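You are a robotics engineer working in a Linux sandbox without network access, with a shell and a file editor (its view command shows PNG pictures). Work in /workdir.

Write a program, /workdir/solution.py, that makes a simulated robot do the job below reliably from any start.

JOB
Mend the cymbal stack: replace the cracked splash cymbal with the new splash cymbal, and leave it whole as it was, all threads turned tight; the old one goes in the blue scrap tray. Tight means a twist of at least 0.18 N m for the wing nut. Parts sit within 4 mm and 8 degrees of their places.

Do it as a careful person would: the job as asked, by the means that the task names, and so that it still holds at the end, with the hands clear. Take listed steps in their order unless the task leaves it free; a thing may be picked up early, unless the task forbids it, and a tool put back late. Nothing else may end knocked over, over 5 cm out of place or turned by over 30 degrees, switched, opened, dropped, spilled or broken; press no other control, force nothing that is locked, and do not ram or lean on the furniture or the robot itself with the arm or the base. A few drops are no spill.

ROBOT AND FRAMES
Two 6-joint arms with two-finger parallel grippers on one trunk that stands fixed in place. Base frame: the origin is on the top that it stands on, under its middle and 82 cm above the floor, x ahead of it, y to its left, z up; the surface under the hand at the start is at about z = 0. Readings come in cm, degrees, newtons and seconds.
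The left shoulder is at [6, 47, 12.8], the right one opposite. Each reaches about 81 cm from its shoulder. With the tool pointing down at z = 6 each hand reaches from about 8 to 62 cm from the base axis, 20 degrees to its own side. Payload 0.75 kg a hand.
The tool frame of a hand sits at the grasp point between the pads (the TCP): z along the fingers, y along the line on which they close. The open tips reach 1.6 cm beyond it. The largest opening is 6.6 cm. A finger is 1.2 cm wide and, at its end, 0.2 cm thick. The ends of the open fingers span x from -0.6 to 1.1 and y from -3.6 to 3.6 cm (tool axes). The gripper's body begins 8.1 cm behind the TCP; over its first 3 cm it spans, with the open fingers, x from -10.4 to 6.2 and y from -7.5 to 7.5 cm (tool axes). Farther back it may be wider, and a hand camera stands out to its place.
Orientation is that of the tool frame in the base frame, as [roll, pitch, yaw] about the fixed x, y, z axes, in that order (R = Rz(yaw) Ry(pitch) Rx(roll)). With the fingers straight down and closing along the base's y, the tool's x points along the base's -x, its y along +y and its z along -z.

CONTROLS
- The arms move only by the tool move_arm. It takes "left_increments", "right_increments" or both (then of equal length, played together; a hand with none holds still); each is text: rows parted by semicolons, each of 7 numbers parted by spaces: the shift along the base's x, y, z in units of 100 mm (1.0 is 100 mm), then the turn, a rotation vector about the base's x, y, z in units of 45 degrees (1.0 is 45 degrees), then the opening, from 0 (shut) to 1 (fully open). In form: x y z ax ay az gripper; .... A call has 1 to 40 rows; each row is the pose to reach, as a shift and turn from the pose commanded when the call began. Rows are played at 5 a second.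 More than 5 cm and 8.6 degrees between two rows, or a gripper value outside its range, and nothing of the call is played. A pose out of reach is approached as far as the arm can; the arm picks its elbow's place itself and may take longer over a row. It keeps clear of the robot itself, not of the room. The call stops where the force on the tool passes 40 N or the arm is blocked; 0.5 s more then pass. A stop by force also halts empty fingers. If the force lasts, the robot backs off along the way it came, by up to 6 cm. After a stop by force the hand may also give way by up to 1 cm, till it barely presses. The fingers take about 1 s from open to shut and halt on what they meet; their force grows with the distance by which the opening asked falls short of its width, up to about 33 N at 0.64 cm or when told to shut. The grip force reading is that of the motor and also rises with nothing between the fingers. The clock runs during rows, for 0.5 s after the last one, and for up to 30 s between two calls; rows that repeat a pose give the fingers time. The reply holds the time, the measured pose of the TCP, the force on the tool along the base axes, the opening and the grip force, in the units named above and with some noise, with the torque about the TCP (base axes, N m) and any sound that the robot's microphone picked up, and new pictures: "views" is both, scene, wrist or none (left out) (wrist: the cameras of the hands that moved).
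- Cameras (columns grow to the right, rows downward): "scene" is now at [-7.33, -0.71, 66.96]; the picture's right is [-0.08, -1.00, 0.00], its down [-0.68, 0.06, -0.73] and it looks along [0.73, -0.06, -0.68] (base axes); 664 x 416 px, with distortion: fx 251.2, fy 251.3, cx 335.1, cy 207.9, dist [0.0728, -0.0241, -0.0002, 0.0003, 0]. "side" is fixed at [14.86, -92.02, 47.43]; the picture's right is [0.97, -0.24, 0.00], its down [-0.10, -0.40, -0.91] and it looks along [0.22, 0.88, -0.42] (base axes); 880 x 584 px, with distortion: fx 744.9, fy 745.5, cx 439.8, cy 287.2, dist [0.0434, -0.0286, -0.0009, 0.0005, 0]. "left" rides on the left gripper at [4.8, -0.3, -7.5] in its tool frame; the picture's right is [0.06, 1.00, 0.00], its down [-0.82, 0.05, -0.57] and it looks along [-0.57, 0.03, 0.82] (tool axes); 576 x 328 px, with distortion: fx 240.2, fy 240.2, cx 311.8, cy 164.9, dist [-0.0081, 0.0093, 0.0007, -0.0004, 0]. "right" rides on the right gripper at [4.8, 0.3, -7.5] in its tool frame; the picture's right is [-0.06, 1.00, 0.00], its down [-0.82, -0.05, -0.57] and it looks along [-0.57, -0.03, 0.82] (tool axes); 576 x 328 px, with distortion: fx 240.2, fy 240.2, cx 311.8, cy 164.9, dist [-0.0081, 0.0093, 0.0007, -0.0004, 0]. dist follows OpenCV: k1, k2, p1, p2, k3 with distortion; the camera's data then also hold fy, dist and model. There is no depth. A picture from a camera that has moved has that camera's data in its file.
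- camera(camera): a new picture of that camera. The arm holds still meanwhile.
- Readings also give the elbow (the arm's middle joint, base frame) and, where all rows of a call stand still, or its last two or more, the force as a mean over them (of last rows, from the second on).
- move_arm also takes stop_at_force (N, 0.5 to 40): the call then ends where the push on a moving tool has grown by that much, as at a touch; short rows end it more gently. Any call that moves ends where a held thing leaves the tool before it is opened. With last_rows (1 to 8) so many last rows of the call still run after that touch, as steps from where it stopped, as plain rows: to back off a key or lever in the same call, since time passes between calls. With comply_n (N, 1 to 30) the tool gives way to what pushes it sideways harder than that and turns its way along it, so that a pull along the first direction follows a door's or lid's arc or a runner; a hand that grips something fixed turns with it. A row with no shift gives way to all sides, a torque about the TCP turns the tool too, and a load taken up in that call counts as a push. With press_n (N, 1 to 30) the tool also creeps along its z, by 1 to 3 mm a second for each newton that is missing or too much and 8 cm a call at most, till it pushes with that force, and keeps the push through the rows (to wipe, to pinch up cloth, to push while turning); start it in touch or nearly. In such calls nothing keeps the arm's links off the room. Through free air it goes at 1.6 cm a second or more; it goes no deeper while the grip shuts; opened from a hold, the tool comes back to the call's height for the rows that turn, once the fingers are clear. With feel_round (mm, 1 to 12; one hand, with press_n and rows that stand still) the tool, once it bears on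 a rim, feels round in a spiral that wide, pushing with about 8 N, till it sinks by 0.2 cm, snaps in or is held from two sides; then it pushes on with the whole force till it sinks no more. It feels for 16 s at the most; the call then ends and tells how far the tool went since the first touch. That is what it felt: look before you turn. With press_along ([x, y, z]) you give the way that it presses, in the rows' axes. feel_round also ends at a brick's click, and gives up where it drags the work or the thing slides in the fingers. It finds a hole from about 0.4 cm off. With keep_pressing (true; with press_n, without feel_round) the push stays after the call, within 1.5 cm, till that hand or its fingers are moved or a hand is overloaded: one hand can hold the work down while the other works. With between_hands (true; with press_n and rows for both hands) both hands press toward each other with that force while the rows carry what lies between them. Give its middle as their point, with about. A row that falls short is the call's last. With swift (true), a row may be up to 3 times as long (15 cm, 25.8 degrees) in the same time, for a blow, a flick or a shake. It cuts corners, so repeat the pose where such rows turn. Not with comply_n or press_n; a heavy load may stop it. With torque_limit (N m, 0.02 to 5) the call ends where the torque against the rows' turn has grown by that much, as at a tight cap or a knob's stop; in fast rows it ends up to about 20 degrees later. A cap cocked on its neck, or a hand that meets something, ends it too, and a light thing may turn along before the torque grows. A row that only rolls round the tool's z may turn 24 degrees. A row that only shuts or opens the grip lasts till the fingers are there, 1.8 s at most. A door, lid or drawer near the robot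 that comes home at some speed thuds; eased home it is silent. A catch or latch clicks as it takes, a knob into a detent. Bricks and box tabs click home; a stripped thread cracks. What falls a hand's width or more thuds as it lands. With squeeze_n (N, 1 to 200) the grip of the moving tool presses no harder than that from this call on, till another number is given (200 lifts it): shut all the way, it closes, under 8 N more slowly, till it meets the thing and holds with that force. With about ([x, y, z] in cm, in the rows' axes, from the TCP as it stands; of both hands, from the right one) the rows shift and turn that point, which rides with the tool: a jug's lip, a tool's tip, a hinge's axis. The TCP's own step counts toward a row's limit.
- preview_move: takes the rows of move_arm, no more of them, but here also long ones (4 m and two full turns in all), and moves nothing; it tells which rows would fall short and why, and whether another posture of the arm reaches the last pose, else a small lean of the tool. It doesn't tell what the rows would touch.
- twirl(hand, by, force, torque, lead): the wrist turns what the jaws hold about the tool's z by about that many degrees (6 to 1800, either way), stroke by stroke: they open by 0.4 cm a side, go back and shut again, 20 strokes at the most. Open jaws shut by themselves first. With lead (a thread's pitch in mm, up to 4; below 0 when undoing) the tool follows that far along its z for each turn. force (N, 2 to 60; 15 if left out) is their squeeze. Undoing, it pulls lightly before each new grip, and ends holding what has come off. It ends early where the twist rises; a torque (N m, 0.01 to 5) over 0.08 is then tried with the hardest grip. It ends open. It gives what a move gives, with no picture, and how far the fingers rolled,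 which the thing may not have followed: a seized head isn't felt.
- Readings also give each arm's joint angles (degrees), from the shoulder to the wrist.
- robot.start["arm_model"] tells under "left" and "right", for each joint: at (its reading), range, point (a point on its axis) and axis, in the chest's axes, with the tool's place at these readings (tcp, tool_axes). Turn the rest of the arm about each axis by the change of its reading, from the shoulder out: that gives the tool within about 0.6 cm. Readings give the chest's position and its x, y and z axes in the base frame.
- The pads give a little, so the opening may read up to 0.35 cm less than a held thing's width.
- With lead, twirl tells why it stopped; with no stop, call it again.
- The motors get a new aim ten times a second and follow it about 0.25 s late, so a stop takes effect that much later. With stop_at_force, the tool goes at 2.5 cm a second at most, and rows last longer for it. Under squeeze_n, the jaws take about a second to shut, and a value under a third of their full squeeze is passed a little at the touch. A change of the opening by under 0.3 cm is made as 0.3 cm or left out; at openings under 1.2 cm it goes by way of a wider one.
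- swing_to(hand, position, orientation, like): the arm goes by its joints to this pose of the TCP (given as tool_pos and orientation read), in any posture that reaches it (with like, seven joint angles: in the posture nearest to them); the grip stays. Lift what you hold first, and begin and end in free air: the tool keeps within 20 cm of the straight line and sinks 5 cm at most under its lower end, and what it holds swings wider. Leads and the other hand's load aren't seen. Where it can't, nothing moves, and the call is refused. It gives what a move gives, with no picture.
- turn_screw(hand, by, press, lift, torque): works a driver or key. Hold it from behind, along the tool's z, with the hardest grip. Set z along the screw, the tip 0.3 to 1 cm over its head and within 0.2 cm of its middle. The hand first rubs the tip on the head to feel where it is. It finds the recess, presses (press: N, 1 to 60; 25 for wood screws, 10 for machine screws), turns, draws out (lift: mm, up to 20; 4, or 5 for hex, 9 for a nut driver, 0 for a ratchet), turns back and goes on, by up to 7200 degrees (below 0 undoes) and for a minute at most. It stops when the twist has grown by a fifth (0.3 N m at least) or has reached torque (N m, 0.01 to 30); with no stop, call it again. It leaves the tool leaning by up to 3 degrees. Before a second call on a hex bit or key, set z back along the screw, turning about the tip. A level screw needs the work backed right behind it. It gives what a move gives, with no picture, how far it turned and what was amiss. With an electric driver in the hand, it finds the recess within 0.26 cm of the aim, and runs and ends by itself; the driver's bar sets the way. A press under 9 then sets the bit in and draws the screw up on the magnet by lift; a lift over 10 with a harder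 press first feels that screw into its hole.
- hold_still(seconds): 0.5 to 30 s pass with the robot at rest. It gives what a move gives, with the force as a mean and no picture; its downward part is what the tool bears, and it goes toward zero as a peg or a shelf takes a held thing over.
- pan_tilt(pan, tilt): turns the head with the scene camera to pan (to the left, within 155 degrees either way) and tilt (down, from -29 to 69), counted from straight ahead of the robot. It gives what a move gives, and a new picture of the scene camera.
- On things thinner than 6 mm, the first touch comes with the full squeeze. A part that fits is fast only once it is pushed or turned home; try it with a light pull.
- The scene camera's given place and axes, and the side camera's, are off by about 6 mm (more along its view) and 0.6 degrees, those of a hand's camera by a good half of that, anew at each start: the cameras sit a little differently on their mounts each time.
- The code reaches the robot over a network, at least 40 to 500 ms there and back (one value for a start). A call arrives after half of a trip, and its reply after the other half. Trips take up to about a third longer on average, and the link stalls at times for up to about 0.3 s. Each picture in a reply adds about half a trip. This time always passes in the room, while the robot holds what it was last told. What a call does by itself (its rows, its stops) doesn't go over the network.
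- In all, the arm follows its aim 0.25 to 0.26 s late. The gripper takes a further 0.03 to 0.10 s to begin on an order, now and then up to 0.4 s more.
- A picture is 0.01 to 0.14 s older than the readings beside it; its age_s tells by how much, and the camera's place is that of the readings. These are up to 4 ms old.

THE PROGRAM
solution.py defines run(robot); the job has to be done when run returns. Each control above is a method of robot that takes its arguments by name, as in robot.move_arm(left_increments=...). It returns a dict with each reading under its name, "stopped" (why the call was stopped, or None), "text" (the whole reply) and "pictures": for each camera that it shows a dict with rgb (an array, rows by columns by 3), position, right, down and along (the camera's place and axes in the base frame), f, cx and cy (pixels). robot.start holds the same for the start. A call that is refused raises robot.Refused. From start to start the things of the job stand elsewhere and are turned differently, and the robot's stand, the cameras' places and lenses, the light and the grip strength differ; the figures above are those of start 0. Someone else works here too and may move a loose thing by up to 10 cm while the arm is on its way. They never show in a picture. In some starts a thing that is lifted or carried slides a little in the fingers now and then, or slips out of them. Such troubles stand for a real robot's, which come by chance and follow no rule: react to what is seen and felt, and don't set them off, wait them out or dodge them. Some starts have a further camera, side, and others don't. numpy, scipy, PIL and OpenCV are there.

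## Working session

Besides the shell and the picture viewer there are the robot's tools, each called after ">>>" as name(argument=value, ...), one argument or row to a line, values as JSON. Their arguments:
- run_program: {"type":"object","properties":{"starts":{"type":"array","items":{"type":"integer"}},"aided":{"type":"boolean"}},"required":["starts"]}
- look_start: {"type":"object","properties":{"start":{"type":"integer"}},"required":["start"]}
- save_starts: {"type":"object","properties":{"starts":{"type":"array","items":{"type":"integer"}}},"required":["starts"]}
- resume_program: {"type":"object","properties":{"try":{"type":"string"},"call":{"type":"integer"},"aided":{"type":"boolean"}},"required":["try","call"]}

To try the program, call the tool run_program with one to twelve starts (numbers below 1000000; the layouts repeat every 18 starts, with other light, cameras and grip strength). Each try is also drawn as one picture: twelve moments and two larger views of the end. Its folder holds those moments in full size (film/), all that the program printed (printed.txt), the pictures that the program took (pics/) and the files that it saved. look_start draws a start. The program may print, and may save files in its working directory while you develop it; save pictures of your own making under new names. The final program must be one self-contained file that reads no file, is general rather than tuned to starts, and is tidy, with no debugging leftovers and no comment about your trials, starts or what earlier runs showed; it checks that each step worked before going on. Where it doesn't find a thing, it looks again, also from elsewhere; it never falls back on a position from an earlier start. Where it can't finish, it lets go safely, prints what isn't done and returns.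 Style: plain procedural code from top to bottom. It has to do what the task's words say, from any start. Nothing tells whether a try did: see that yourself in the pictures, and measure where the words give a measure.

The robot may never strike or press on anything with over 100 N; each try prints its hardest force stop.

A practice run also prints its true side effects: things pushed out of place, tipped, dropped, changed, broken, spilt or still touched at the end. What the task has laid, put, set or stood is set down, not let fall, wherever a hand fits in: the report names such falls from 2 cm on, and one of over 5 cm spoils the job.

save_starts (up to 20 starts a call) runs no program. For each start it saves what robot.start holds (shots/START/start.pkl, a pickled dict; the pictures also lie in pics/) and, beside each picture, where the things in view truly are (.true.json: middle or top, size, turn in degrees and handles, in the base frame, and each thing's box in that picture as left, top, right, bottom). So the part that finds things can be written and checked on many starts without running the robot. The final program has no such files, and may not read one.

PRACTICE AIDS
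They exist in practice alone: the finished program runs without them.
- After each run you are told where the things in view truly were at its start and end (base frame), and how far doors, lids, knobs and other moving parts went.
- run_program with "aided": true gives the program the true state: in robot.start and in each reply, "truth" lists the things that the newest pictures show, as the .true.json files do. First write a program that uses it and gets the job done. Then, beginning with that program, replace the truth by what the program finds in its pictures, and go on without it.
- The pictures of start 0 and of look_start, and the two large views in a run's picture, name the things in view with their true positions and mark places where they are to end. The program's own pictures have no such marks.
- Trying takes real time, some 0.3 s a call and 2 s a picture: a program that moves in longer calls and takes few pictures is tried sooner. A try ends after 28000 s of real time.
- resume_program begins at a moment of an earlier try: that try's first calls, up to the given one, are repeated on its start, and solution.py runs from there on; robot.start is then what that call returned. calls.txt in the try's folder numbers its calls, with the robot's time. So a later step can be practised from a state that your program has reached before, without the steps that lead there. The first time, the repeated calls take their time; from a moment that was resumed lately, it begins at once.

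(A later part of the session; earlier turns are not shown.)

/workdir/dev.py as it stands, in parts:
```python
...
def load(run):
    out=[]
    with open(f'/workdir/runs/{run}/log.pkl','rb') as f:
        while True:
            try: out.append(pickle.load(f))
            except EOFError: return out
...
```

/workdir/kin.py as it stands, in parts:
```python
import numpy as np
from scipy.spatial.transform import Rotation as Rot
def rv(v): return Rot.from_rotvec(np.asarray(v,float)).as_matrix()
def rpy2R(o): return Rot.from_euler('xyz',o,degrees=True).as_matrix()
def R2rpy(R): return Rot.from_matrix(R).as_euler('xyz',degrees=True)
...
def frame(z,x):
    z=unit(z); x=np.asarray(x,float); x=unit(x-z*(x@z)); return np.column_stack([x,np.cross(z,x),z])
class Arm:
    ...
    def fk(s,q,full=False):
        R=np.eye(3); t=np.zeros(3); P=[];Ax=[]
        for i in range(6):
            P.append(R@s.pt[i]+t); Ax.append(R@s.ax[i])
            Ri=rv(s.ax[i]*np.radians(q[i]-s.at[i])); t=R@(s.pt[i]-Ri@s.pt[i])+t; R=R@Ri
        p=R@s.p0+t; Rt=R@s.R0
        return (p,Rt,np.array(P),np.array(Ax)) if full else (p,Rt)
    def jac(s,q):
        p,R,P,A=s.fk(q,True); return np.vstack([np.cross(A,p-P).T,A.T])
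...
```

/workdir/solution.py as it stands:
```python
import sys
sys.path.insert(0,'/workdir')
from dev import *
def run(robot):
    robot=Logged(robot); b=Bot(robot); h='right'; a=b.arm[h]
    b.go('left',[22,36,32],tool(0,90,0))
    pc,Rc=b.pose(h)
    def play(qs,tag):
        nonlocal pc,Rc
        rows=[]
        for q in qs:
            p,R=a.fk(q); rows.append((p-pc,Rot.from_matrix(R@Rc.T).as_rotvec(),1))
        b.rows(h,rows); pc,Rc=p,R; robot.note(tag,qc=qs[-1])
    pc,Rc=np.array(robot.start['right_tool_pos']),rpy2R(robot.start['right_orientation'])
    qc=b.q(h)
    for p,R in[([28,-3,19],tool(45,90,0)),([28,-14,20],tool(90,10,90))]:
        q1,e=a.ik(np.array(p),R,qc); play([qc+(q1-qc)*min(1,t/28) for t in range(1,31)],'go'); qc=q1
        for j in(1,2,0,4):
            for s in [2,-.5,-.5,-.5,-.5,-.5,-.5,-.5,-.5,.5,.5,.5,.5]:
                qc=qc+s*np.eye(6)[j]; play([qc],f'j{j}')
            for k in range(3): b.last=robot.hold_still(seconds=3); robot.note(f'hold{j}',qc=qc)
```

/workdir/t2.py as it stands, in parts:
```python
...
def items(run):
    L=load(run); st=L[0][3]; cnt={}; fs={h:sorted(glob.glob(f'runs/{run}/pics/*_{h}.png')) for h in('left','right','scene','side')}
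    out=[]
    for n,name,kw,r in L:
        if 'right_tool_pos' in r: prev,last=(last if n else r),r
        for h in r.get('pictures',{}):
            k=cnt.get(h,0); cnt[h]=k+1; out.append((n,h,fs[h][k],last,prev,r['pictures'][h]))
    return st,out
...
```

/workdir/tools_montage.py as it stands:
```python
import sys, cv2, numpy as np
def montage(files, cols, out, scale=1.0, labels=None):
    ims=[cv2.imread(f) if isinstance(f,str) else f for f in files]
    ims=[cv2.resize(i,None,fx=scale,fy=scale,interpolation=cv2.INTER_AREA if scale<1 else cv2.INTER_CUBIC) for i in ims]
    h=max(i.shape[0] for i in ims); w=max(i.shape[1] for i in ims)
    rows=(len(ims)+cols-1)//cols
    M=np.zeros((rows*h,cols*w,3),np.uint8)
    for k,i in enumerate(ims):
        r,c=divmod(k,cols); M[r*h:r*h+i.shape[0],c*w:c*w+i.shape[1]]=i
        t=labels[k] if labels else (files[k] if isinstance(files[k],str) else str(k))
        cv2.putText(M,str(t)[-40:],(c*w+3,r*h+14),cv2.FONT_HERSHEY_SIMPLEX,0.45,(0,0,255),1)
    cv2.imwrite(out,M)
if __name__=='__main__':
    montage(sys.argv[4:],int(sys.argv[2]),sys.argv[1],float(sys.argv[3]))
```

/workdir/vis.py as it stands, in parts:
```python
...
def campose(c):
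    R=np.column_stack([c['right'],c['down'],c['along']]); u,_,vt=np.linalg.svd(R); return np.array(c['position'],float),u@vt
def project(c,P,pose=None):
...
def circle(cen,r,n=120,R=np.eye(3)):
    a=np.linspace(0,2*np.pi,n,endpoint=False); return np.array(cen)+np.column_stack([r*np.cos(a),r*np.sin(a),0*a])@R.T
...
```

```bash
cd /workdir; cat > t8.py <<'E'
from dev import *; from plot import plot; from tools_montage import montage
np.set_printoptions(precision=2,suppress=True,linewidth=220)
L=load('006_start4'); a=Arm(L[0][3],'right'); rows=[]
for n,name,kw,r in L:
    if name=='note':
        q=np.array(last['right_joint angles'])[a.idx]; J=a.jac(q); p,R=a.fk(q)
        tau=J[:3].T@np.array(last['right_ft_force'])/100+J[3:].T@np.array(last['right_ft_torque'])
        if n<66 or kw['tag'] in('j1','hold1'): print(kw['tag'],'qc',kw['qc'][int(kw['tag'][-1])].round(1) if kw['tag']!='go' else kw['qc'],'q-qc',(q-kw['qc']).round(1),'tau',tau.round(1))
    else: last=r
E
python3 t8.py
```

```text
go qc [63.45 27.85 57.54  0.01 94.66 18.43] q-qc [-0.4 -0.8  0.5  0.7 -0.2  0.2] tau [ 0.1 -1.1 -0.6  0.   0.2  0. ]
j1 qc 29.8 q-qc [-0.4 -0.6  0.6  0.7 -0.2 -0.2] tau [ 0.2  0.7  2.3  0.1  1.6 -0. ]
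j1 qc 29.3 q-qc [-0.4 -0.   0.6  0.7  0.  -0.2] tau [ 0.  -0.5 -1.2  0.  -0.7  0. ]
j1 qc 28.8 q-qc [-0.4  0.5  0.6  0.6 -0.2 -0.2] tau [ 0.2 -0.5 -2.8  0.2 -2.2 -0. ]
j1 qc 28.3 q-qc [-0.4  1.  -0.   0.6  0.3 -0.2] tau [-0.1  1.2  1.2 -0.   0.2  0. ]
j1 qc 27.8 q-qc [-0.4  1.3  0.1  0.6  0.1 -0.2] tau [-0.6  0.6 -1.9 -0.2 -2.2  0. ]
j1 qc 27.3 q-qc [-0.4  1.6 -0.   0.6  0.4 -0.2] tau [ 0.   1.9  0.4  0.  -0.9 -0. ]
j1 qc 26.8 q-qc [-0.4  1.6 -0.1  0.7  0.4 -0.2] tau [-0.3  1.6 -0.4 -0.2 -1.3 -0. ]
j1 qc 26.3 q-qc [-0.4  1.4 -0.1  0.7  0.4 -0.2] tau [ 0.3  0.6 -1.6  0.1 -1.8  0. ]
j1 qc 25.8 q-qc [-0.4  1.5 -0.1  0.7  0.3 -0.2] tau [-0.1  0.  -2.  -0.1 -1.7  0. ]
j1 qc 26.3 q-qc [-0.4  1.  -0.   0.6  0.1 -0.2] tau [ 0.  -0.4 -3.2  0.1 -2.6 -0. ]
j1 qc 26.8 q-qc [-0.3  0.5  0.2  0.6  0.  -0.2] tau [-0.3  0.5  0.3 -0.1 -0.1 -0. ]
j1 qc 27.3 q-qc [-0.3 -0.   0.2  0.6  0.  -0.2] tau [ 0.4 -1.  -1.8  0.2 -1.  -0. ]
j1 qc 27.8 q-qc [-0.3 -0.3  0.5  0.7  0.  -0.2] tau [0.4 0.7 2.6 0.1 1.9 0. ]
hold1 qc 27.8 q-qc [-0.3 -0.3  0.5  0.7  0.  -0.2] tau [-0.5 -0.3  0.1 -0.1  0.4 -0. ]
hold1 qc 27.8 q-qc [-0.3 -0.3  0.5  0.7  0.  -0.2] tau [ 0.2 -0.2  0.2  0.1  0.3 -0. ]
hold1 qc 27.8 q-qc [-0.3 -0.2  0.5  0.7 -0.1 -0.2] tau [ 0.2 -0.1  0.4  0.1  0.5 -0. ]
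j2 qc 59.5 q-qc [-0.3 -0.2  0.1  0.6 -0.1 -0.2] tau [ 0.2 -1.  -1.2  0.1 -0.5 -0. ]
j2 qc 59.0 q-qc [-0.3 -0.2  0.6  0.6 -0.1 -0.2] tau [ 0.2 -0.2  0.1  0.1  0.1  0. ]
j2 qc 58.5 q-qc [-0.3 -0.2  0.7  0.6  0.  -0.2] tau [0.2 1.4 3.  0.  1.9 0. ]
j2 qc 58.0 q-qc [-0.3 -0.2  0.7  0.6  0.  -0.2] tau [0.3 1.1 2.4 0.1 1.5 0. ]
j2 qc 57.5 q-qc [-0.3 -0.2  0.6  0.6  0.1 -0.2] tau [0.2 0.2 0.7 0.1 0.7 0. ]
j2 qc 57.0 q-qc [-0.3 -0.2  0.6  0.6  0.1 -0.2] tau [ 0.   0.9  2.6 -0.1  1.9  0. ]
j2 qc 56.5 q-qc [-0.3 -0.2  0.6  0.6  0.1 -0.2] tau [-0.1  0.1  0.6 -0.1  0.6  0. ]
j2 qc 56.0 q-qc [-0.3 -0.2  0.5  0.7  0.  -0.2] tau [-0.1  1.1  2.9 -0.1  1.9 -0. ]
j2 qc 55.5 q-qc [-0.3 -0.2  0.5  0.7  0.1 -0.2] tau [ 0.   1.   2.9 -0.   2.   0. ]
j2 qc 56.0 q-qc [-0.3 -0.2  0.5  0.7 -0.3 -0.2] tau [ 0.2 -1.5 -2.   0.1 -1.   0. ]
j2 qc 56.5 q-qc [-0.3 -0.2  0.1  0.8 -0.2 -0.2] tau [-0.1 -0.3 -0.2 -0.2 -0.1  0. ]
j2 qc 57.0 q-qc [-0.3 -0.2  0.1  0.7  0.1 -0.2] tau [0.5 0.5 1.9 0.2 1.4 0. ]
j2 qc 57.5 q-qc [-0.3 -0.2  0.3  0.7 -0.2 -0.2] tau [-0.5 -1.2 -1.8 -0.2 -0.8  0. ]
hold2 qc 57.5 q-qc [-0.3 -0.2  0.4  0.7 -0.2 -0.2] tau [-0.3 -0.9 -1.6 -0.  -0.9 -0. ]
hold2 qc 57.5 q-qc [-0.3 -0.2  0.5  0.7 -0.2 -0.2] tau [ 0.3 -0.4 -0.8  0.1 -0.4  0. ]
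hold2 qc 57.5 q-qc [-0.3 -0.2  0.6  0.7 -0.2 -0.2] tau [ 0.3 -0.6 -0.8  0.2 -0.3  0. ]
j0 qc 65.5 q-qc [-0.3 -0.2  0.6  0.7 -0.2 -0.2] tau [0.1 1.1 2.4 0.  1.5 0. ]
j0 qc 65.0 q-qc [-0.2 -0.2  0.5  0.7 -0.1 -0.3] tau [ 0.2  1.2  2.7  0.1  1.7 -0. ]
j0 qc 64.5 q-qc [-0.2 -0.2  0.4  0.7  0.  -0.3] tau [ 0.4  0.7  2.4  0.2  1.7 -0. ]
j0 qc 64.0 q-qc [-0.2 -0.1  0.4  0.7  0.  -0.3] tau [0.1 1.4 2.9 0.1 1.8 0. ]
j0 qc 63.5 q-qc [-0.2 -0.1  0.4  0.7  0.  -0.3] tau [ 0.1 -0.4 -0.1  0.1  0.2 -0. ]
j0 qc 63.0 q-qc [-0.2 -0.1  0.3  0.7  0.  -0.3] tau [-0.1  0.6  1.3  0.   0.8  0. ]
j0 qc 62.5 q-qc [-0.2 -0.1  0.3  0.7  0.  -0.3] tau [ 0.3  0.1  0.2  0.2  0.1 -0. ]
j0 qc 62.0 q-qc [-0.3 -0.1  0.3  0.7  0.  -0.3] tau [ 0.   0.   0.5  0.1  0.5 -0. ]
j0 qc 61.5 q-qc [-0.2 -0.   0.3  0.7  0.  -0.3] tau [0.1 0.3 1.4 0.1 1.  0. ]
j0 qc 62.0 q-qc [-0.5 -0.   0.3  0.7  0.  -0.3] tau [-0.   0.8  1.5  0.   0.8  0. ]
j0 qc 62.5 q-qc [-0.4 -0.1  0.3  0.7  0.  -0.3] tau [ 0.2  0.6  1.8  0.1  1.2 -0. ]
j0 qc 63.0 q-qc [-0.4 -0.1  0.3  0.7  0.  -0.2] tau [ 0.5 -0.1  0.4  0.3  0.3  0. ]
j0 qc 63.5 q-qc [-0.4 -0.1  0.3  0.7  0.  -0.2] tau [ 0.1 -0.5 -0.6  0.1 -0.2 -0. ]
hold0 qc 63.5 q-qc [-0.4 -0.1  0.4  0.7  0.  -0.2] tau [-0.3 -0.3 -0.4 -0.  -0.2 -0. ]
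hold0 qc 63.5 q-qc [-0.4 -0.   0.3  0.6  0.  -0.2] tau [ 0.   0.4  1.2  0.   0.8 -0.1]
hold0 qc 63.5 q-qc [-0.4 -0.   0.3  0.6  0.  -0.2] tau [-0.2  0.4  0.9 -0.   0.5 -0. ]
j4 qc 96.7 q-qc [-0.4 -0.   0.3  0.6 -0.5 -0.2] tau [-0.  -0.3 -0.9 -0.  -0.8  0. ]
j4 qc 96.2 q-qc [-0.4 -0.   0.2  0.6  0.2 -0.2] tau [-0.4 -0.5 -0.3 -0.2  0.2 -0. ]
j4 qc 95.7 q-qc [-0.4 -0.   0.2  0.6  0.3 -0.2] tau [ 0.5 -0.7 -0.5  0.1  0.1  0. ]
j4 qc 95.2 q-qc [-0.4 -0.   0.2  0.6  0.6 -0.2] tau [ 0.   0.6  2.2 -0.   1.8  0. ]
j4 qc 94.7 q-qc [-0.4 -0.   0.1  0.8  0.4 -0.2] tau [0.4 0.2 0.8 0.1 0.7 0. ]
j4 qc 94.2 q-qc [-0.4 -0.   0.1  0.8  0.6 -0.2] tau [0.3 1.  2.7 0.1 2.1 0. ]
j4 qc 93.7 q-qc [-0.4 -0.   0.2  0.7  0.1 -0.2] tau [ 0.  -0.5 -0.9  0.1 -0.5 -0. ]
j4 qc 93.2 q-qc [-0.4 -0.   0.2  0.7  0.5 -0.2] tau [ 0.   0.8  2.4 -0.1  1.9  0. ]
j4 qc 92.7 q-qc [-0.4 -0.   0.2  0.8  0.4 -0.2] tau [ 0.2  0.2  0.5 -0.   0.5 -0. ]
j4 qc 93.2 q-qc [-0.4 -0.   0.2  0.8 -0.2 -0.2] tau [ 0.1 -0.5 -0.9  0.1 -0.5 -0. ]
j4 qc 93.7 q-qc [-0.4 -0.   0.3  0.7 -0.6 -0.2] tau [-0.3 -1.3 -2.  -0.1 -1.3 -0. ]
j4 qc 94.2 q-qc [-0.4 -0.   0.4  0.8 -0.7 -0.2] tau [ 0.2 -0.8 -1.8  0.1 -1.4  0. ]
j4 qc 94.7 q-qc [-0.4 -0.   0.4  0.7 -0.5 -0.2] tau [ 0.2 -0.6 -0.4  0.1 -0.2  0. ]
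hold4 qc 94.7 q-qc [-0.4 -0.   0.4  0.7 -0.4 -0.2] tau [ 0.3 -0.  -0.1  0.1 -0.2 -0. ]
hold4 qc 94.7 q-qc [-0.4 -0.   0.4  0.8 -0.4 -0.2] tau [-0.4  0.2  0.2 -0.2 -0.1 -0. ]
j1 qc -3.4 q-qc [ 0.2 -1.2  0.4  0.5 -0.3  0.5] tau [ 0.2 -0.5  0.1 -0.1  0.4 -0. ]
j1 qc -3.9 q-qc [ 0.1 -0.7  0.4  0.8 -0.3  0.5] tau [-0.3 -0.1 -0.5  0.3 -0.1  0.1]
j1 qc -4.4 q-qc [ 0.1 -0.2  0.4  0.4 -0.3  0.8] tau [-0.2  1.2  0.5 -0.1 -0.7  0.1]
j1 qc -4.9 q-qc [ 0.1  0.3  0.4  0.4 -0.2  0.7] tau [-0.5  1.5  0.3 -0.  -1.1  0. ]
j1 qc -5.4 q-qc [ 0.1 -0.   0.4  0.6 -0.3  0.7] tau [-0.6  1.3  0.5 -0.  -0.9  0. ]
j1 qc -5.9 q-qc [ 0.1  0.3  0.4  0.5 -0.2  0.7] tau [-0.5  1.4  0.3 -0.2 -0.9 -0. ]
j1 qc -6.4 q-qc [ 0.1  0.2  0.4  0.4 -0.2  0.9] tau [-0.5  1.7  0.8 -0.2 -1.  -0. ]
j1 qc -6.9 q-qc [ 0.1  0.2  0.4  0.4 -0.2  0.8] tau [-0.7  2.1  1.  -0.3 -1.   0. ]
j1 qc -7.4 q-qc [-0.   0.2  0.4  0.4 -0.2  0.8] tau [-0.3  2.   1.  -0.3 -0.9  0. ]
j1 qc -6.9 q-qc [-0.  -0.3  0.4  0.4 -0.2  0.4] tau [ 0.2  0.9  0.2 -0.1 -0.5 -0. ]
j1 qc -6.4 q-qc [-0.  -0.8  0.4  0.3 -0.2  0.5] tau [ 0.3 -0.2  0.3 -0.1  0.3  0. ]
j1 qc -5.9 q-qc [-0.  -1.2  0.4  0.7 -0.2  0.5] tau [-0.1 -1.3 -0.9  0.3  0.7 -0. ]
j1 qc -5.4 q-qc [ 0.1 -1.   0.4  0.6 -0.2  0.4] tau [ 0.5 -0.4  0.3 -0.1  0.3  0. ]
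hold1 qc -5.4 q-qc [-0.  -1.   0.4  0.6 -0.2  0.4] tau [ 0.5 -0.5 -0.4  0.1  0.3  0. ]
hold1 qc -5.4 q-qc [-0.  -0.9  0.5  0.6 -0.2  0.4] tau [ 0.4 -0.1  0.3 -0.1  0.2  0.1]
hold1 qc -5.4 q-qc [-0.  -0.9  0.5  0.6 -0.2  0.4] tau [-0.1 -0.4 -0.2  0.1  0.1  0. ]
```

```bash
cd /workdir
python3 - <<'E'
import cv2, numpy as np
from tools_montage import montage
def crop(f,x0,y0,x1,y1,s,gam=1):
    im=cv2.imread(f)[y0:y1,x0:x1]; im=(255*(im/255.)**gam).astype(np.uint8); im=cv2.resize(im,None,fx=s,fy=s,interpolation=cv2.INTER_CUBIC)
    for x in range(x0+(-x0)%50,x1,50): cv2.line(im,(int((x-x0+.5)*s),0),(int((x-x0+.5)*s),8),(0,0,255)); cv2.putText(im,str(x),(int((x-x0)*s),20),0,.4,(0,0,255))
    for y in range(y0+(-y0)%50,y1,50): cv2.line(im,(0,int((y-y0+.5)*s)),(8,int((y-y0+.5)*s)),(0,0,255)); cv2.putText(im,str(y),(10,int((y-y0)*s)),0,.4,(0,0,255))
    return im
d='runs/003_start2/pics/'
montage([crop(d+'015_right.png',276,90,576,328,2.6,.6),crop(d+'019_right.png',276,90,576,328,2.6,.6),crop(d+'015_right.png',240,60,370,160,6),crop(d+'047_right.png',220,0,410,150,4,.7)],2,'v/a.png',1,['']*4)
E
```

```text
(no output)
```

View /workdir/v/a.png

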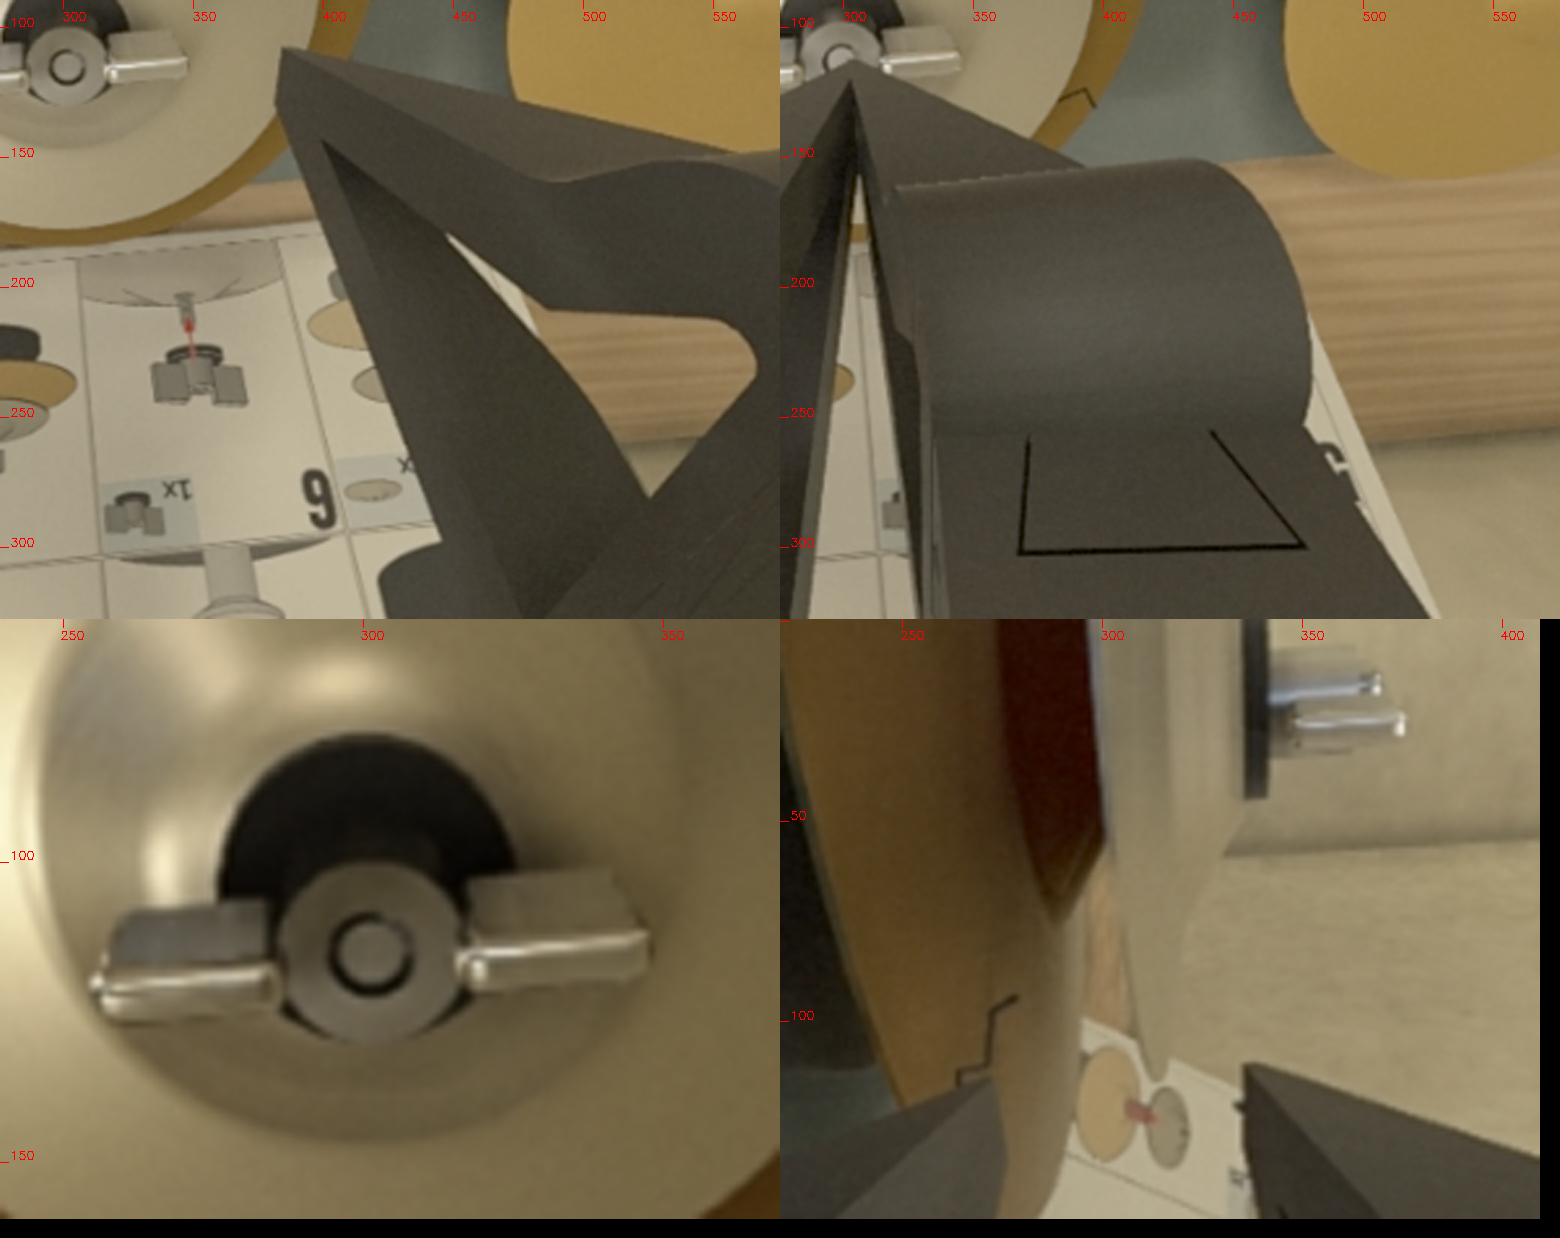

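```bash
cd /workdir; mkdir -p src old; mv t[1-8].py fit.py old/; cat > src/a_head.py <<'E'
"""Mend the cymbal stack.

The stack is taken apart from the top (wing nut, bell cymbal, red felt, cracked splash), the
cracked splash is laid in the scrap tray, and the stack is built up again with the new splash.

Lengths are in cm and angles in degrees. A pose is a 4 x 4 matrix in the base frame. The joints
read a few degrees wrong, so each arm first learns its errors by looking at the cymbals.
"""
from itertools import product
from types import SimpleNamespace

import cv2
import numpy as np

UP = np.array([0.0, 0.0, 1.0])
HANDS = ("left", "right")

# The parts. Places on the board are counted from the foot of the stand's rod, with x away from
# the robot; heights of a part are counted from its lowest point.
MAT_MIDDLE, MAT_SIZE, MAT_TOP = (-2.5, -0.5), (27.6, 73.7), 0.8
TRAY_MIDDLE, TRAY_WIDTH, TRAY_FLOOR, TRAY_TOP = (-2.5, -25.0), 23.4, 1.2, 3.5
NEW_PEG, SPARE_PEG = (1.0, 26.0), (-11.0, 12.5)
ROD_TOP = 13.0
NEW_RIM, SPLASH_RIM, BELL_RIM = 4.24, 6.15, 9.13
SPLASH = SimpleNamespace(radius=10.0, height=2.2, slope=10.0)
BELL = SimpleNamespace(radius=7.0, height=1.85, slope=12.0)


class Unfinished(Exception):
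    """A step could not be done."""


# ---------------------------------------------------------------------------------- geometry

def unit(v):
    return np.asarray(v, float) / (np.linalg.norm(v) + 1e-12)


def cross(a, b):
    return np.array([a[1] * b[2] - a[2] * b[1], a[2] * b[0] - a[0] * b[2], a[0] * b[1] - a[1] * b[0]])


def rotation(vector):
    return cv2.Rodrigues(np.radians(np.asarray(vector, float)))[0]


def rotation_vector(matrix):
    sine = np.array([matrix[2, 1] - matrix[1, 2], matrix[0, 2] - matrix[2, 0], matrix[1, 0] - matrix[0, 1]]) / 2
    return unit(sine) * np.degrees(np.arctan2(np.linalg.norm(sine), (np.trace(matrix[:3, :3]) - 1) / 2))


def pose_of(place=(0, 0, 0), axes=np.eye(3)):
    pose = np.eye(4)
    pose[:3, :3], pose[:3, 3] = axes, place
    return pose


def inverse(pose):
    return pose_of(-pose[:3, 3] @ pose[:3, :3], pose[:3, :3].T)


def carry(pose, points):
    return np.asarray(points, float) @ pose[:3, :3].T + pose[:3, 3]


def shifted(pose, shift):
    return pose_of(pose[:3, 3] + shift, pose[:3, :3])


def turning(vector, pivot=(0, 0, 0)):
    axes = rotation(vector)
    return pose_of(pivot - axes @ np.asarray(pivot, float), axes)


def nudge(change, pivot):
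    """The motion that turns by change[3:] about the pivot and shifts by change[:3]."""
    return shifted(turning(change[3:], pivot), change[:3])


def change_of(motion, pivot):
    return np.r_[carry(motion, pivot) - pivot, rotation_vector(motion)]


def difference(goal, pose):
    return np.r_[goal[:3, 3] - pose[:3, 3], rotation_vector(goal[:3, :3] @ pose[:3, :3].T)]


def between(first, last, share):
    return nudge(difference(last, first) * share, first[:3, 3]) @ first


def axes_from(z, x):
    z = unit(z)
    x = unit(x - z * np.dot(x, z))
    return np.column_stack([x, cross(z, x), z])


def heading(azimuth):
    return np.array([np.cos(np.radians(azimuth)), np.sin(np.radians(azimuth)), 0.0])


def azimuth_of(v):
    return np.degrees(np.arctan2(v[1], v[0]))


def angle_between(a, b):
    return np.degrees(np.arctan2(np.linalg.norm(cross(a, b)), np.dot(a, b)))


def angle_about(axis, a, b):
    return np.degrees(np.arctan2(axis @ cross(a, b), a @ b - (a @ axis) * (b @ axis)))


def tool_axes(azimuth, pitch, roll):
    """Fingers toward the azimuth, pitched down; the camera is below at roll 0 and left at 90."""
    z = heading(azimuth) * np.cos(np.radians(pitch)) - UP * np.sin(np.radians(pitch))
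    left = heading(azimuth + 90)
    return axes_from(z, cross(left, z) * np.cos(np.radians(roll)) + left * np.sin(np.radians(roll)))


E
cat > src/b_arm.py <<'E'
# -------------------------------------------------------------------------------- the arms

JOINTS = [0, 1, 3, 4, 5, 6]
# Half the band within which friction keeps each joint from following its command.
PLAY = np.array([0.1, 0.7, 0.25, 0.15, 0.3, 0.15])
# Likely size of an arm's errors: joint zeros, its foot's shift and lean, the camera's mount.
ERROR_SIZE = np.array([1.2, 1.0, 1.0, 3.0, 2.0, 2.0, 0.7, 0.7, 0.3, 0.4, 0.4, 0.3, 0.3, 0.3, 0.35, 0.35, 0.35])


def chain(arm, angles):
    """The tool's pose at these joint angles, with a point on each joint's axis and the axes."""
    motion, points, axes = np.eye(4), [], []
    for point, axis, angle in zip(arm.points, arm.axes, angles):
        points.append(carry(motion, point))
        axes.append(motion[:3, :3] @ axis)
        motion = motion @ turning(axis * angle, point)
    return motion @ arm.tool, np.array(points), np.array(axes)


def jacobian(arm, angles):
    tool, points, axes = chain(arm, angles)
    return np.vstack([np.radians(np.cross(axes, tool[:3, 3] - points)).T, axes.T])


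def footing(arm, errors):
    return nudge(np.r_[errors[6:11], 0], arm.points[0])


def true_tool(arm, angles=None, errors=None):
    angles = arm.angles if angles is None else angles
    errors = arm.errors if errors is None else errors
    return footing(arm, errors) @ chain(arm, angles + errors[:6])[0]


def true_camera(arm, angles, errors):
    return true_tool(arm, angles, errors) @ nudge(errors[11:], arm.mount[:3, 3]) @ arm.mount


def angles_for(arm, pose):
    """The joint readings at which the tool truly has this pose, or None."""
    pose = inverse(footing(arm, arm.errors)) @ pose
    shoulder, elbow, wrist = arm.points[[1, 2, 4]]
    upper, fore, hand = elbow - shoulder, wrist - elbow, arm.tool[:3, 3] - wrist
    reach = pose[:3, 3] - pose[:3, 2] * np.linalg.norm(hand) - shoulder
    bend = (reach @ reach - upper @ upper - fore @ fore) / (2 * np.linalg.norm(upper) * np.linalg.norm(fore))
    if abs(bend) > 1:
        return None
    axes, q = arm.axes, np.zeros(6)
    q[0] = angle_about(axes[0], cross(axes[1], UP), reach)
    q[2] = np.degrees(np.arccos(bend)) - angle_about(axes[2], upper, fore)
    q[1] = angle_about(axes[1], upper + rotation(axes[2] * q[2]) @ fore, rotation(-axes[0] * q[0]) @ reach)
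    rest = chain(arm, q)[0][:3, :3]
    rest = arm.tool[:3, :3] @ rest.T @ pose[:3, :3] @ arm.tool[:3, :3].T
    q[4] = angle_between(hand, rest @ hand)
    q[3] = angle_about(axes[3], rotation(axes[4] * q[4]) @ hand, rest @ hand)
    q[5] = angle_about(axes[5], axes[4], rotation(-axes[4] * q[4]) @ rotation(-axes[3] * q[3]) @ rest @ axes[4])
    for _ in range(2):
        slope = jacobian(arm, q)
        q += np.linalg.solve(slope.T @ slope + 1e-4 * np.eye(6), slope.T @ difference(pose, chain(arm, q)[0]))
    q -= arm.errors[:6]
    return q if (q > arm.limits[:, 0]).all() and (q < arm.limits[:, 1]).all() else None


def set_up_arm(start, name):
    model = start["arm_model"][name]
    chest = pose_of(start["chest position"], axes_from(start["chest axes"][2], np.array(start["chest axes"][0])))
    arm = SimpleNamespace(name=name, side=1 if name == "left" else -1, limits=np.array(model["range"])[JOINTS])
    arm.points = carry(chest, np.array(model["point"])[JOINTS])
    arm.axes = np.array([chest[:3, :3] @ unit(model["axis"][i]) for i in JOINTS])
    arm.tool = chest @ pose_of(model["tcp"], axes_from(model["tool_axes"][2], np.array(model["tool_axes"][0])))
    at = np.array(model["at"])[JOINTS]
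    arm.tool, arm.points, arm.axes = chain(arm, -at)
    arm.mount = inverse(chain(arm, at)[0]) @ given_pose(start["pictures"][name])
    arm.errors, arm.spread, arm.sightings = np.zeros(len(ERROR_SIZE)), np.diag(ERROR_SIZE ** 2), []
    arm.command, arm.sag = at.copy(), np.zeros(6)
    arm.opening, arm.held = 1.0, None
    return arm


def take_readings(cell, reply):
    """Keeps a reply's readings; the tool's place refines the coarsely rounded joint angles."""
    cell.reply = reply
    for arm in cell.arms.values():
        angles = np.array(reply[arm.name + "_joint angles"])[JOINTS]
        slope = jacobian(arm, angles)[:3]
        miss = reply[arm.name + "_tool_pos"] - chain(arm, angles)[0][:3, 3]
        arm.angles = angles + slope.T @ np.linalg.solve(slope @ slope.T + 0.1 * np.eye(3), miss)
        arm.width = reply[arm.name + "_gripper_width"]
        arm.force = np.array(reply[arm.name + "_ft_force"])
    return reply


def send_rows(cell, arm, commands, openings, **options):
    """Plays commanded joint angles as rows. Returns why the call was stopped, or None."""
    first = chain(arm, arm.command)[0]
    rows = [np.r_[difference(chain(arm, q)[0], first) / [10, 10, 10, 45, 45, 45], opening]
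            for q, opening in zip(commands, openings)]
    text = "; ".join(" ".join(f"{value:.5f}" for value in row) for row in rows)
    reply = take_readings(cell, cell.robot.move_arm(views="none", **{arm.name + "_increments": text}, **options))
    arm.command, arm.opening = commands[-1], openings[-1]
    if reply["stopped"] or "press_n" in options or np.abs(arm.command - arm.angles).max() > 6:
        arm.command = arm.angles + arm.sag
    return reply["stopped"]


def play(cell, arm, path, openings=None, free=True, **options):
    """Leads the joints through a list of angles, each command ahead by the joint's friction band."""
    openings = np.broadcast_to(arm.opening if openings is None else openings, len(path))
    lead = np.clip(arm.command - arm.angles - arm.sag, -PLAY, PLAY)
    first, commands = arm.angles, []
    for before, angles in zip([first] + list(path), path):
        lead = np.clip(lead + 10 * (angles - before), -PLAY, PLAY)
        commands.append(angles + arm.sag + lead)
    commands, openings = commands + commands[-1:], list(openings) + [openings[-1]]
    done = 0
    while done < len(commands):
        count = 1
        while (count < 40 and done + count < len(commands)
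               and angle_turned(arm, arm.command, commands[done + count]) < 150):
            count += 1
        stopped = send_rows(cell, arm, commands[done:done + count], openings[done:done + count], **options)
        if stopped:
            return stopped
        done += count
    if free:
        sliding = (np.abs(lead) >= PLAY) & ((arm.angles - first) * np.sign(lead) > 0.08)
        arm.sag = np.where(sliding, arm.command - arm.angles - lead, arm.sag)
        arm.sag = np.clip(arm.sag, arm.command - arm.angles - PLAY, arm.command - arm.angles + PLAY)
    return None


def angle_turned(arm, first, last):
    return np.linalg.norm(difference(chain(arm, last)[0], chain(arm, first)[0])[3:])


def in_rows(arm, first, last, step=3.0):
    """A straight line in joint space, cut into rows."""
    poses = [chain(arm, first + (last - first) * share)[0] for share in np.linspace(0, 1, 9)]
    steps = np.array([difference(b, a) for a, b in zip(poses, poses[1:])])
    count = 8 * max(np.linalg.norm(steps[:, :3], axis=1).max() / step, np.linalg.norm(steps[:, 3:], axis=1).max() / 6)
    count = max(1, int(np.ceil(count)))
    return [first + (last - first) * (k + 1) / count for k in range(count)]


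def line_of(arm, poses, step):
    """Joint angles along straight lines from the present pose through these poses."""
    path, before = [], true_tool(arm)
    for pose in poses:
        change = difference(pose, before)
        count = int(np.ceil(max(np.linalg.norm(change[:3]) / step, np.linalg.norm(change[3:]) / min(5, 4 * step), 1)))
        path += [angles_for(arm, between(before, pose, (k + 1) / count)) for k in range(count)]
        before = pose
    if any(angles is None for angles in path) or np.abs(np.diff([arm.angles] + path, axis=0)).max() > 40:
        raise Unfinished(f"the {arm.name} arm cannot follow a line that the step needs")
    return path


def glide(cell, arm, *poses, step=1.0, opening=None, free=True, **options):
    return play(cell, arm, line_of(arm, poses, step), opening, free, **options)


def settle(cell, arm, pose, within=0.06, point=(0, 0, 0)):
    """Trims the joints until this point of the tool is where the pose puts it."""
    point = np.asarray(point, float)
    for attempt in range(8):
        tool = true_tool(arm)
        miss = change_of(pose @ inverse(tool), carry(tool, point))
        if np.linalg.norm(miss[:3]) < within and np.linalg.norm(miss[3:]) < 1.2:
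            break
        slope = jacobian(arm, arm.angles)
        slope[:3] += np.cross(np.radians(slope[3:]).T, tool[:3, :3] @ point).T
        weights = np.array([1, 1, 1, 0.1, 0.1, 0.1]) ** 2
        reluctance = np.diag([0.02, 0.25 if np.linalg.norm(miss[:3]) < 0.3 else 0.04, 0.03, 0.02, 0.02, 0.02]) ** 2
        trim = np.linalg.solve(slope.T @ (weights[:, None] * slope) + reluctance, slope.T @ (weights * miss))
        if play(cell, arm, in_rows(arm, arm.angles, arm.angles + trim, 1.0)):
            break
    return np.linalg.norm(carry(true_tool(arm), point) - carry(pose, point))


def set_fingers(cell, arm, opening, rows=3, **options):
    return send_rows(cell, arm, [arm.command] * rows, [opening] * rows, **options)


E
cat > src/c_room.py <<'E'
# ---------------------------------------------------------------------- keeping clear of things

# Points on the hand's surface in the tool frame: rail, cameras and wrist.
HAND_POINTS = np.array(
    [(x, y, z) for x in (-3, 3) for y in (-7.5, -3.7, 0, 3.7, 7.5) for z in (-8.1, -11.1)]
    + [(x, y, z) for x in (-10.4, -7) for y in (-2.5, 2.5) for z in (-9, -14.5)]
    + [(6.2, y, z) for y in (-1.3, 1.3) for z in (-7, -10)]
    + [(x, y, z) for x in (-3.2, 3.2) for y in (-3, 3) for z in (-14, -18, -22)], float)
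# Corners of one finger, with y counted outward from its pad.
FINGER = np.array([(0.95, 0, 1.7), (-0.45, 0, 1.7), (0.95, 0.25, 1.7), (-0.45, 0.25, 1.7), (1.8, 1.3, -1.5),
                   (-1.4, 1.3, -1.5), (3.0, 0, -4.2), (3.0, 2.5, -4.2), (-2.4, 0, -6.2), (-2.4, 2.5, -6.2),
                   (2.6, 2.5, -6.2), (2.6, 0, -6.2)])


def finger_points(width, side):
    return (FINGER + [0, width / 2, 0]) * [1, side, 1]


def cylinder_gap(points, middle, radius, low, high):
    across = np.hypot(points[:, 0] - middle[0], points[:, 1] - middle[1]) - radius
    along = np.maximum(low - points[:, 2], points[:, 2] - high)
    return np.where((across > 0) & (along > 0), np.hypot(across, along), np.maximum(across, along))


def rod_gap(points, first, last, radius):
    share = np.clip((points - first) @ (last - first) / np.sum((last - first) ** 2), 0, 1)
    return np.linalg.norm(points - first - share[:, None] * (last - first), axis=1) - radius


def hand_points(arm, tool, fingers=True):
    points = [HAND_POINTS]
    if fingers:
        points += [finger_points(max(arm.width, 6.6 * arm.opening), side) for side in (1, -1)]
        if arm.held:
            points.append(carry(arm.held.in_hand, arm.held.hull))
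    return carry(tool, np.vstack(points))


def room_gap(cell, points):
    """How far these points stay from the table, the board's things, the leaflet and the mast."""
    gaps = [points[:, 2] - MAT_TOP, rod_gap(points, np.zeros(3), cell.mast_top, 3.0),
            cylinder_gap(points, (0, 0), 5.5, 0, 9)]
    gaps += [cylinder_gap(points, arm.points[0], 11, 0, 9) for arm in cell.arms.values()]
    local = carry(inverse(cell.board), points)
    x, y, z = local.T
    gaps += [np.maximum.reduce([0.83 * (13 - x) + 0.55 * z, z - 27, np.abs(y) - 34]), 33 - x,
             cylinder_gap(local, (0, 0), 6.6, 0, 3.5), cylinder_gap(local, (0, 0), 0.6, 0, ROD_TOP),
             cylinder_gap(local, NEW_PEG, 1.6, 0, 7.5), cylinder_gap(local, SPARE_PEG, 1.6, 0, 7.0)]
    x, y, z = carry(inverse(cell.tray), points).T
    gaps.append(np.maximum(np.abs(np.maximum(np.abs(x), np.abs(y)) - TRAY_WIDTH / 2) - 0.3, z - TRAY_TOP))
    for part in cell.parts.values():
        if part.pose is not None:
            hull = carry(part.pose, part.hull)
            gaps.append(cylinder_gap(points, hull.mean(axis=0), part.radius, hull[:, 2].min(), hull[:, 2].max()))
    return min(gap.min() for gap in gaps)


def clearance(cell, arm, angles, fingers=True):
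    """The least room that the arm has at these angles; joints near a limit count as little room."""
    tool = true_tool(arm, angles)
    points = hand_points(arm, tool, fingers)
    joints = chain(arm, angles)[1]
    gaps = [room_gap(cell, points), room_gap(cell, joints[2:5]) - 3.5,
            rod_gap(points, joints[0], joints[1], 5.0).min(), rod_gap(points, joints[1], joints[2], 3.5).min(),
            (angles[4] - 12) / 2, (117 - angles[4]) / 2, (angles[2] - 20) / 2, (158 - angles[2]) / 2,
            (angles - arm.limits[:, 0]).min() / 2, (arm.limits[:, 1] - angles).min() / 2]
    other = other_arm(cell, arm)
    joints = chain(other, other.angles)[1]
    gaps += [rod_gap(points, joints[i], joints[j], 4.5).min() for i, j in ((1, 2), (2, 4))]
    others = hand_points(other, true_tool(other), fingers)
    gaps.append(np.sqrt(((points[:, None] - others) ** 2).sum(axis=2).min()) - 2)
    return min(gaps)


def other_arm(cell, arm):
    return cell.arms["left" if arm.name == "right" else "right"]


def line_is_clear(cell, arm, first, last, least):
    """The line keeps 2.5 cm of room; near an end, no less than that end has."""
    count = int(np.abs((last - first) * [1, 1, 1, 0.5, 0.5, 0.3]).max() / 2.5) + 2
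    for k in sorted(range(1, count), key=lambda k: k % 4):
        wanted = min(2.5, least[0] - 0.2 + 0.3 * k, least[1] - 0.2 + 0.3 * (count - k))
        if clearance(cell, arm, first + (last - first) * k / count) < wanted:
            return False
    return True


def route(cell, arm, goal):
    """Corners in joint space of a clear way to the goal, or None."""
    first = arm.angles
    room = clearance(cell, arm, first), clearance(cell, arm, goal)
    if line_is_clear(cell, arm, first, goal, room):
        return [goal]
    chance = np.random.default_rng(0)
    ends = [[], []]
    for attempt in range(400):
        via = between(true_tool(arm, first), true_tool(arm, goal), chance.uniform(-0.1, 1.1))
        via = nudge(np.r_[chance.normal([0, 0, 8], 5), chance.normal(0, 12, 3)], via[:3, 3]) @ via
        via = angles_for(arm, via) if attempt % 2 else first + (goal - first) * chance.uniform() + chance.normal(
            [0, -8, -8, 0, 0, 0], 15)
        if via is None or clearance(cell, arm, via) < 3:
            continue
        reached = line_is_clear(cell, arm, first, via, (room[0], 3)), line_is_clear(cell, arm, via, goal, (3, room[1]))
        if all(reached):
            return [via, goal]
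        for end in (0, 1):
            if reached[end]:
                ends[end].append(via)
                for partner in ends[1 - end][:3]:
                    if line_is_clear(cell, arm, via, partner, (3, 3)):
                        return [via, partner, goal] if end == 0 else [partner, via, goal]
    return None


def travel(cell, arm, pose, opening=None):
    """Takes the tool to the pose by a clear way."""
    for attempt in range(3):
        goal = angles_for(arm, pose)
        corners = None if goal is None else route(cell, arm, goal)
        if corners is None:
            break
        step = 2.0 if arm.held else 3.0
        path = sum((in_rows(arm, a, b, step) for a, b in zip([arm.angles] + corners, corners)), [])
        stopped = play(cell, arm, path, opening)
        if not stopped and np.linalg.norm(true_tool(arm)[:3, 3] - pose[:3, 3]) < 1.5:
            return
    raise Unfinished(f"the {arm.name} arm finds no clear way")


E
cat > src/d_see.py <<'E'
# ------------------------------------------------------------------------------------ seeing

def given_pose(picture):
    return pose_of(picture["position"], axes_from(picture["along"], np.asarray(picture["right"], float)))


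def view_of(picture, pose):
    shade = picture["rgb"].astype(np.float32) / 255
    return SimpleNamespace(
        pose=pose, focal=np.array([picture["f"], picture.get("fy", picture["f"])]),
        middle=np.array([picture["cx"], picture["cy"]]), lens=np.asarray(picture.get("dist", np.zeros(5)), float),
        shade=cv2.GaussianBlur(shade, (0, 0), 0.7), light=cv2.GaussianBlur(shade ** 2.2, (0, 0), 0.7),
        covered=np.zeros(shade.shape[:2], np.uint8))


def project(view, points):
    x, y, z = np.moveaxis(carry(inverse(view.pose), points), -1, 0)
    x, y = x / np.maximum(z, 0.01), y / np.maximum(z, 0.01)
    k1, k2, p1, p2, k3 = view.lens
    r2 = np.minimum(x * x + y * y, 3.0)
    scale = 1 + r2 * (k1 + r2 * (k2 + r2 * k3))
    bent = [x * scale + 2 * p1 * x * y + p2 * (r2 + 2 * x * x), y * scale + p1 * (r2 + 2 * y * y) + 2 * p2 * x * y]
    return np.stack(bent, axis=-1) * view.focal + view.middle


def ray_through(view, pixel):
    flat = cv2.undistortPoints(((np.asarray(pixel, float) - view.middle) / view.focal).reshape(1, 1, 2),
                               np.eye(3), view.lens)
    return view.pose[:3, :3] @ unit(np.r_[flat.ravel(), 1])


def point_at_height(view, pixel, height):
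    ray = ray_through(view, pixel)
    return view.pose[:3, 3] + ray * (height - view.pose[2, 3]) / ray[2]


def cover(view, points, margin):
    """Marks the part of the picture that these points span as not to be used."""
    points = points[carry(inverse(view.pose), points)[:, 2] > 0.8]
    if len(points) > 2:
        hull = cv2.convexHull(np.clip(project(view, points), -3000, 3000).round().astype(np.int32))
        cv2.fillConvexPoly(view.covered, hull, 1)
        cv2.polylines(view.covered, [hull], True, 1, 2 * margin)


def cover_robot(cell, view, own=None):
    for arm in cell.arms.values():
        tool = true_tool(arm)
        for side in (1, -1):
            cover(view, carry(tool, finger_points(arm.width, side)), 4 if arm is own else 2)
        if arm is not own:
            cover(view, carry(tool, HAND_POINTS[:20]), 2)
            cover(view, carry(tool, HAND_POINTS[20:]), 2)
            joints = chain(arm, arm.angles)[1]
            box = 3.0 * np.array(list(product((-1, 1), repeat=3)))
            for first, last in ((1, 2), (2, 4)):
                cover(view, np.vstack([joints[first] + box, joints[last] + box]), 2)


def look(cell, name):
    """A new picture, with the camera's true pose as well as it is known."""
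    picture = cell.robot.camera(camera=name)["pictures"][name]
    arm = cell.arms.get(name)
    if arm:
        read = given_pose(picture) @ inverse(arm.mount)
        miss = difference(read, chain(arm, arm.angles)[0])
        slope = jacobian(arm, arm.angles)
        arm.angles = arm.angles + np.linalg.solve(slope.T @ slope + 0.01 * np.eye(6), slope.T @ miss)
        view = view_of(picture, true_camera(arm, arm.angles, arm.errors))
        view.angles = arm.angles
    else:
        view = view_of(picture, cell.head_error @ given_pose(picture))
    cover_robot(cell, view, arm)
    return view


def sample(image, pixels):
    flat = pixels.reshape(-1, 2).astype(np.float32)
    padded = np.vstack([flat, np.zeros((-len(flat) % 1000, 2), np.float32)]).reshape(-1, 1000, 2)
    values = cv2.remap(image, padded, None, cv2.INTER_LINEAR, borderMode=cv2.BORDER_CONSTANT)
    return values.reshape(len(padded) * 1000, -1)[:len(flat)].reshape(*pixels.shape[:-1], -1)


def in_sight(view, points):
    pixels = project(view, points)
    size = np.array(view.covered.shape[::-1])
    seen = ((pixels > 3) & (pixels < size - 4)).all(axis=-1) & (carry(inverse(view.pose), points)[..., 2] > 1)
    columns, rows = np.moveaxis(np.clip(pixels, 0, size - 1).round().astype(int), -1, 0)
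    return seen & (view.covered[rows, columns] == 0)


# An outline is an array of points on edges, each paired with a point a little farther along.

def ring(pose, radius, height=0.0, count=90):
    angles = np.linspace(0, 2 * np.pi, count, endpoint=False)[:, None] + [0, 0.01 / radius]
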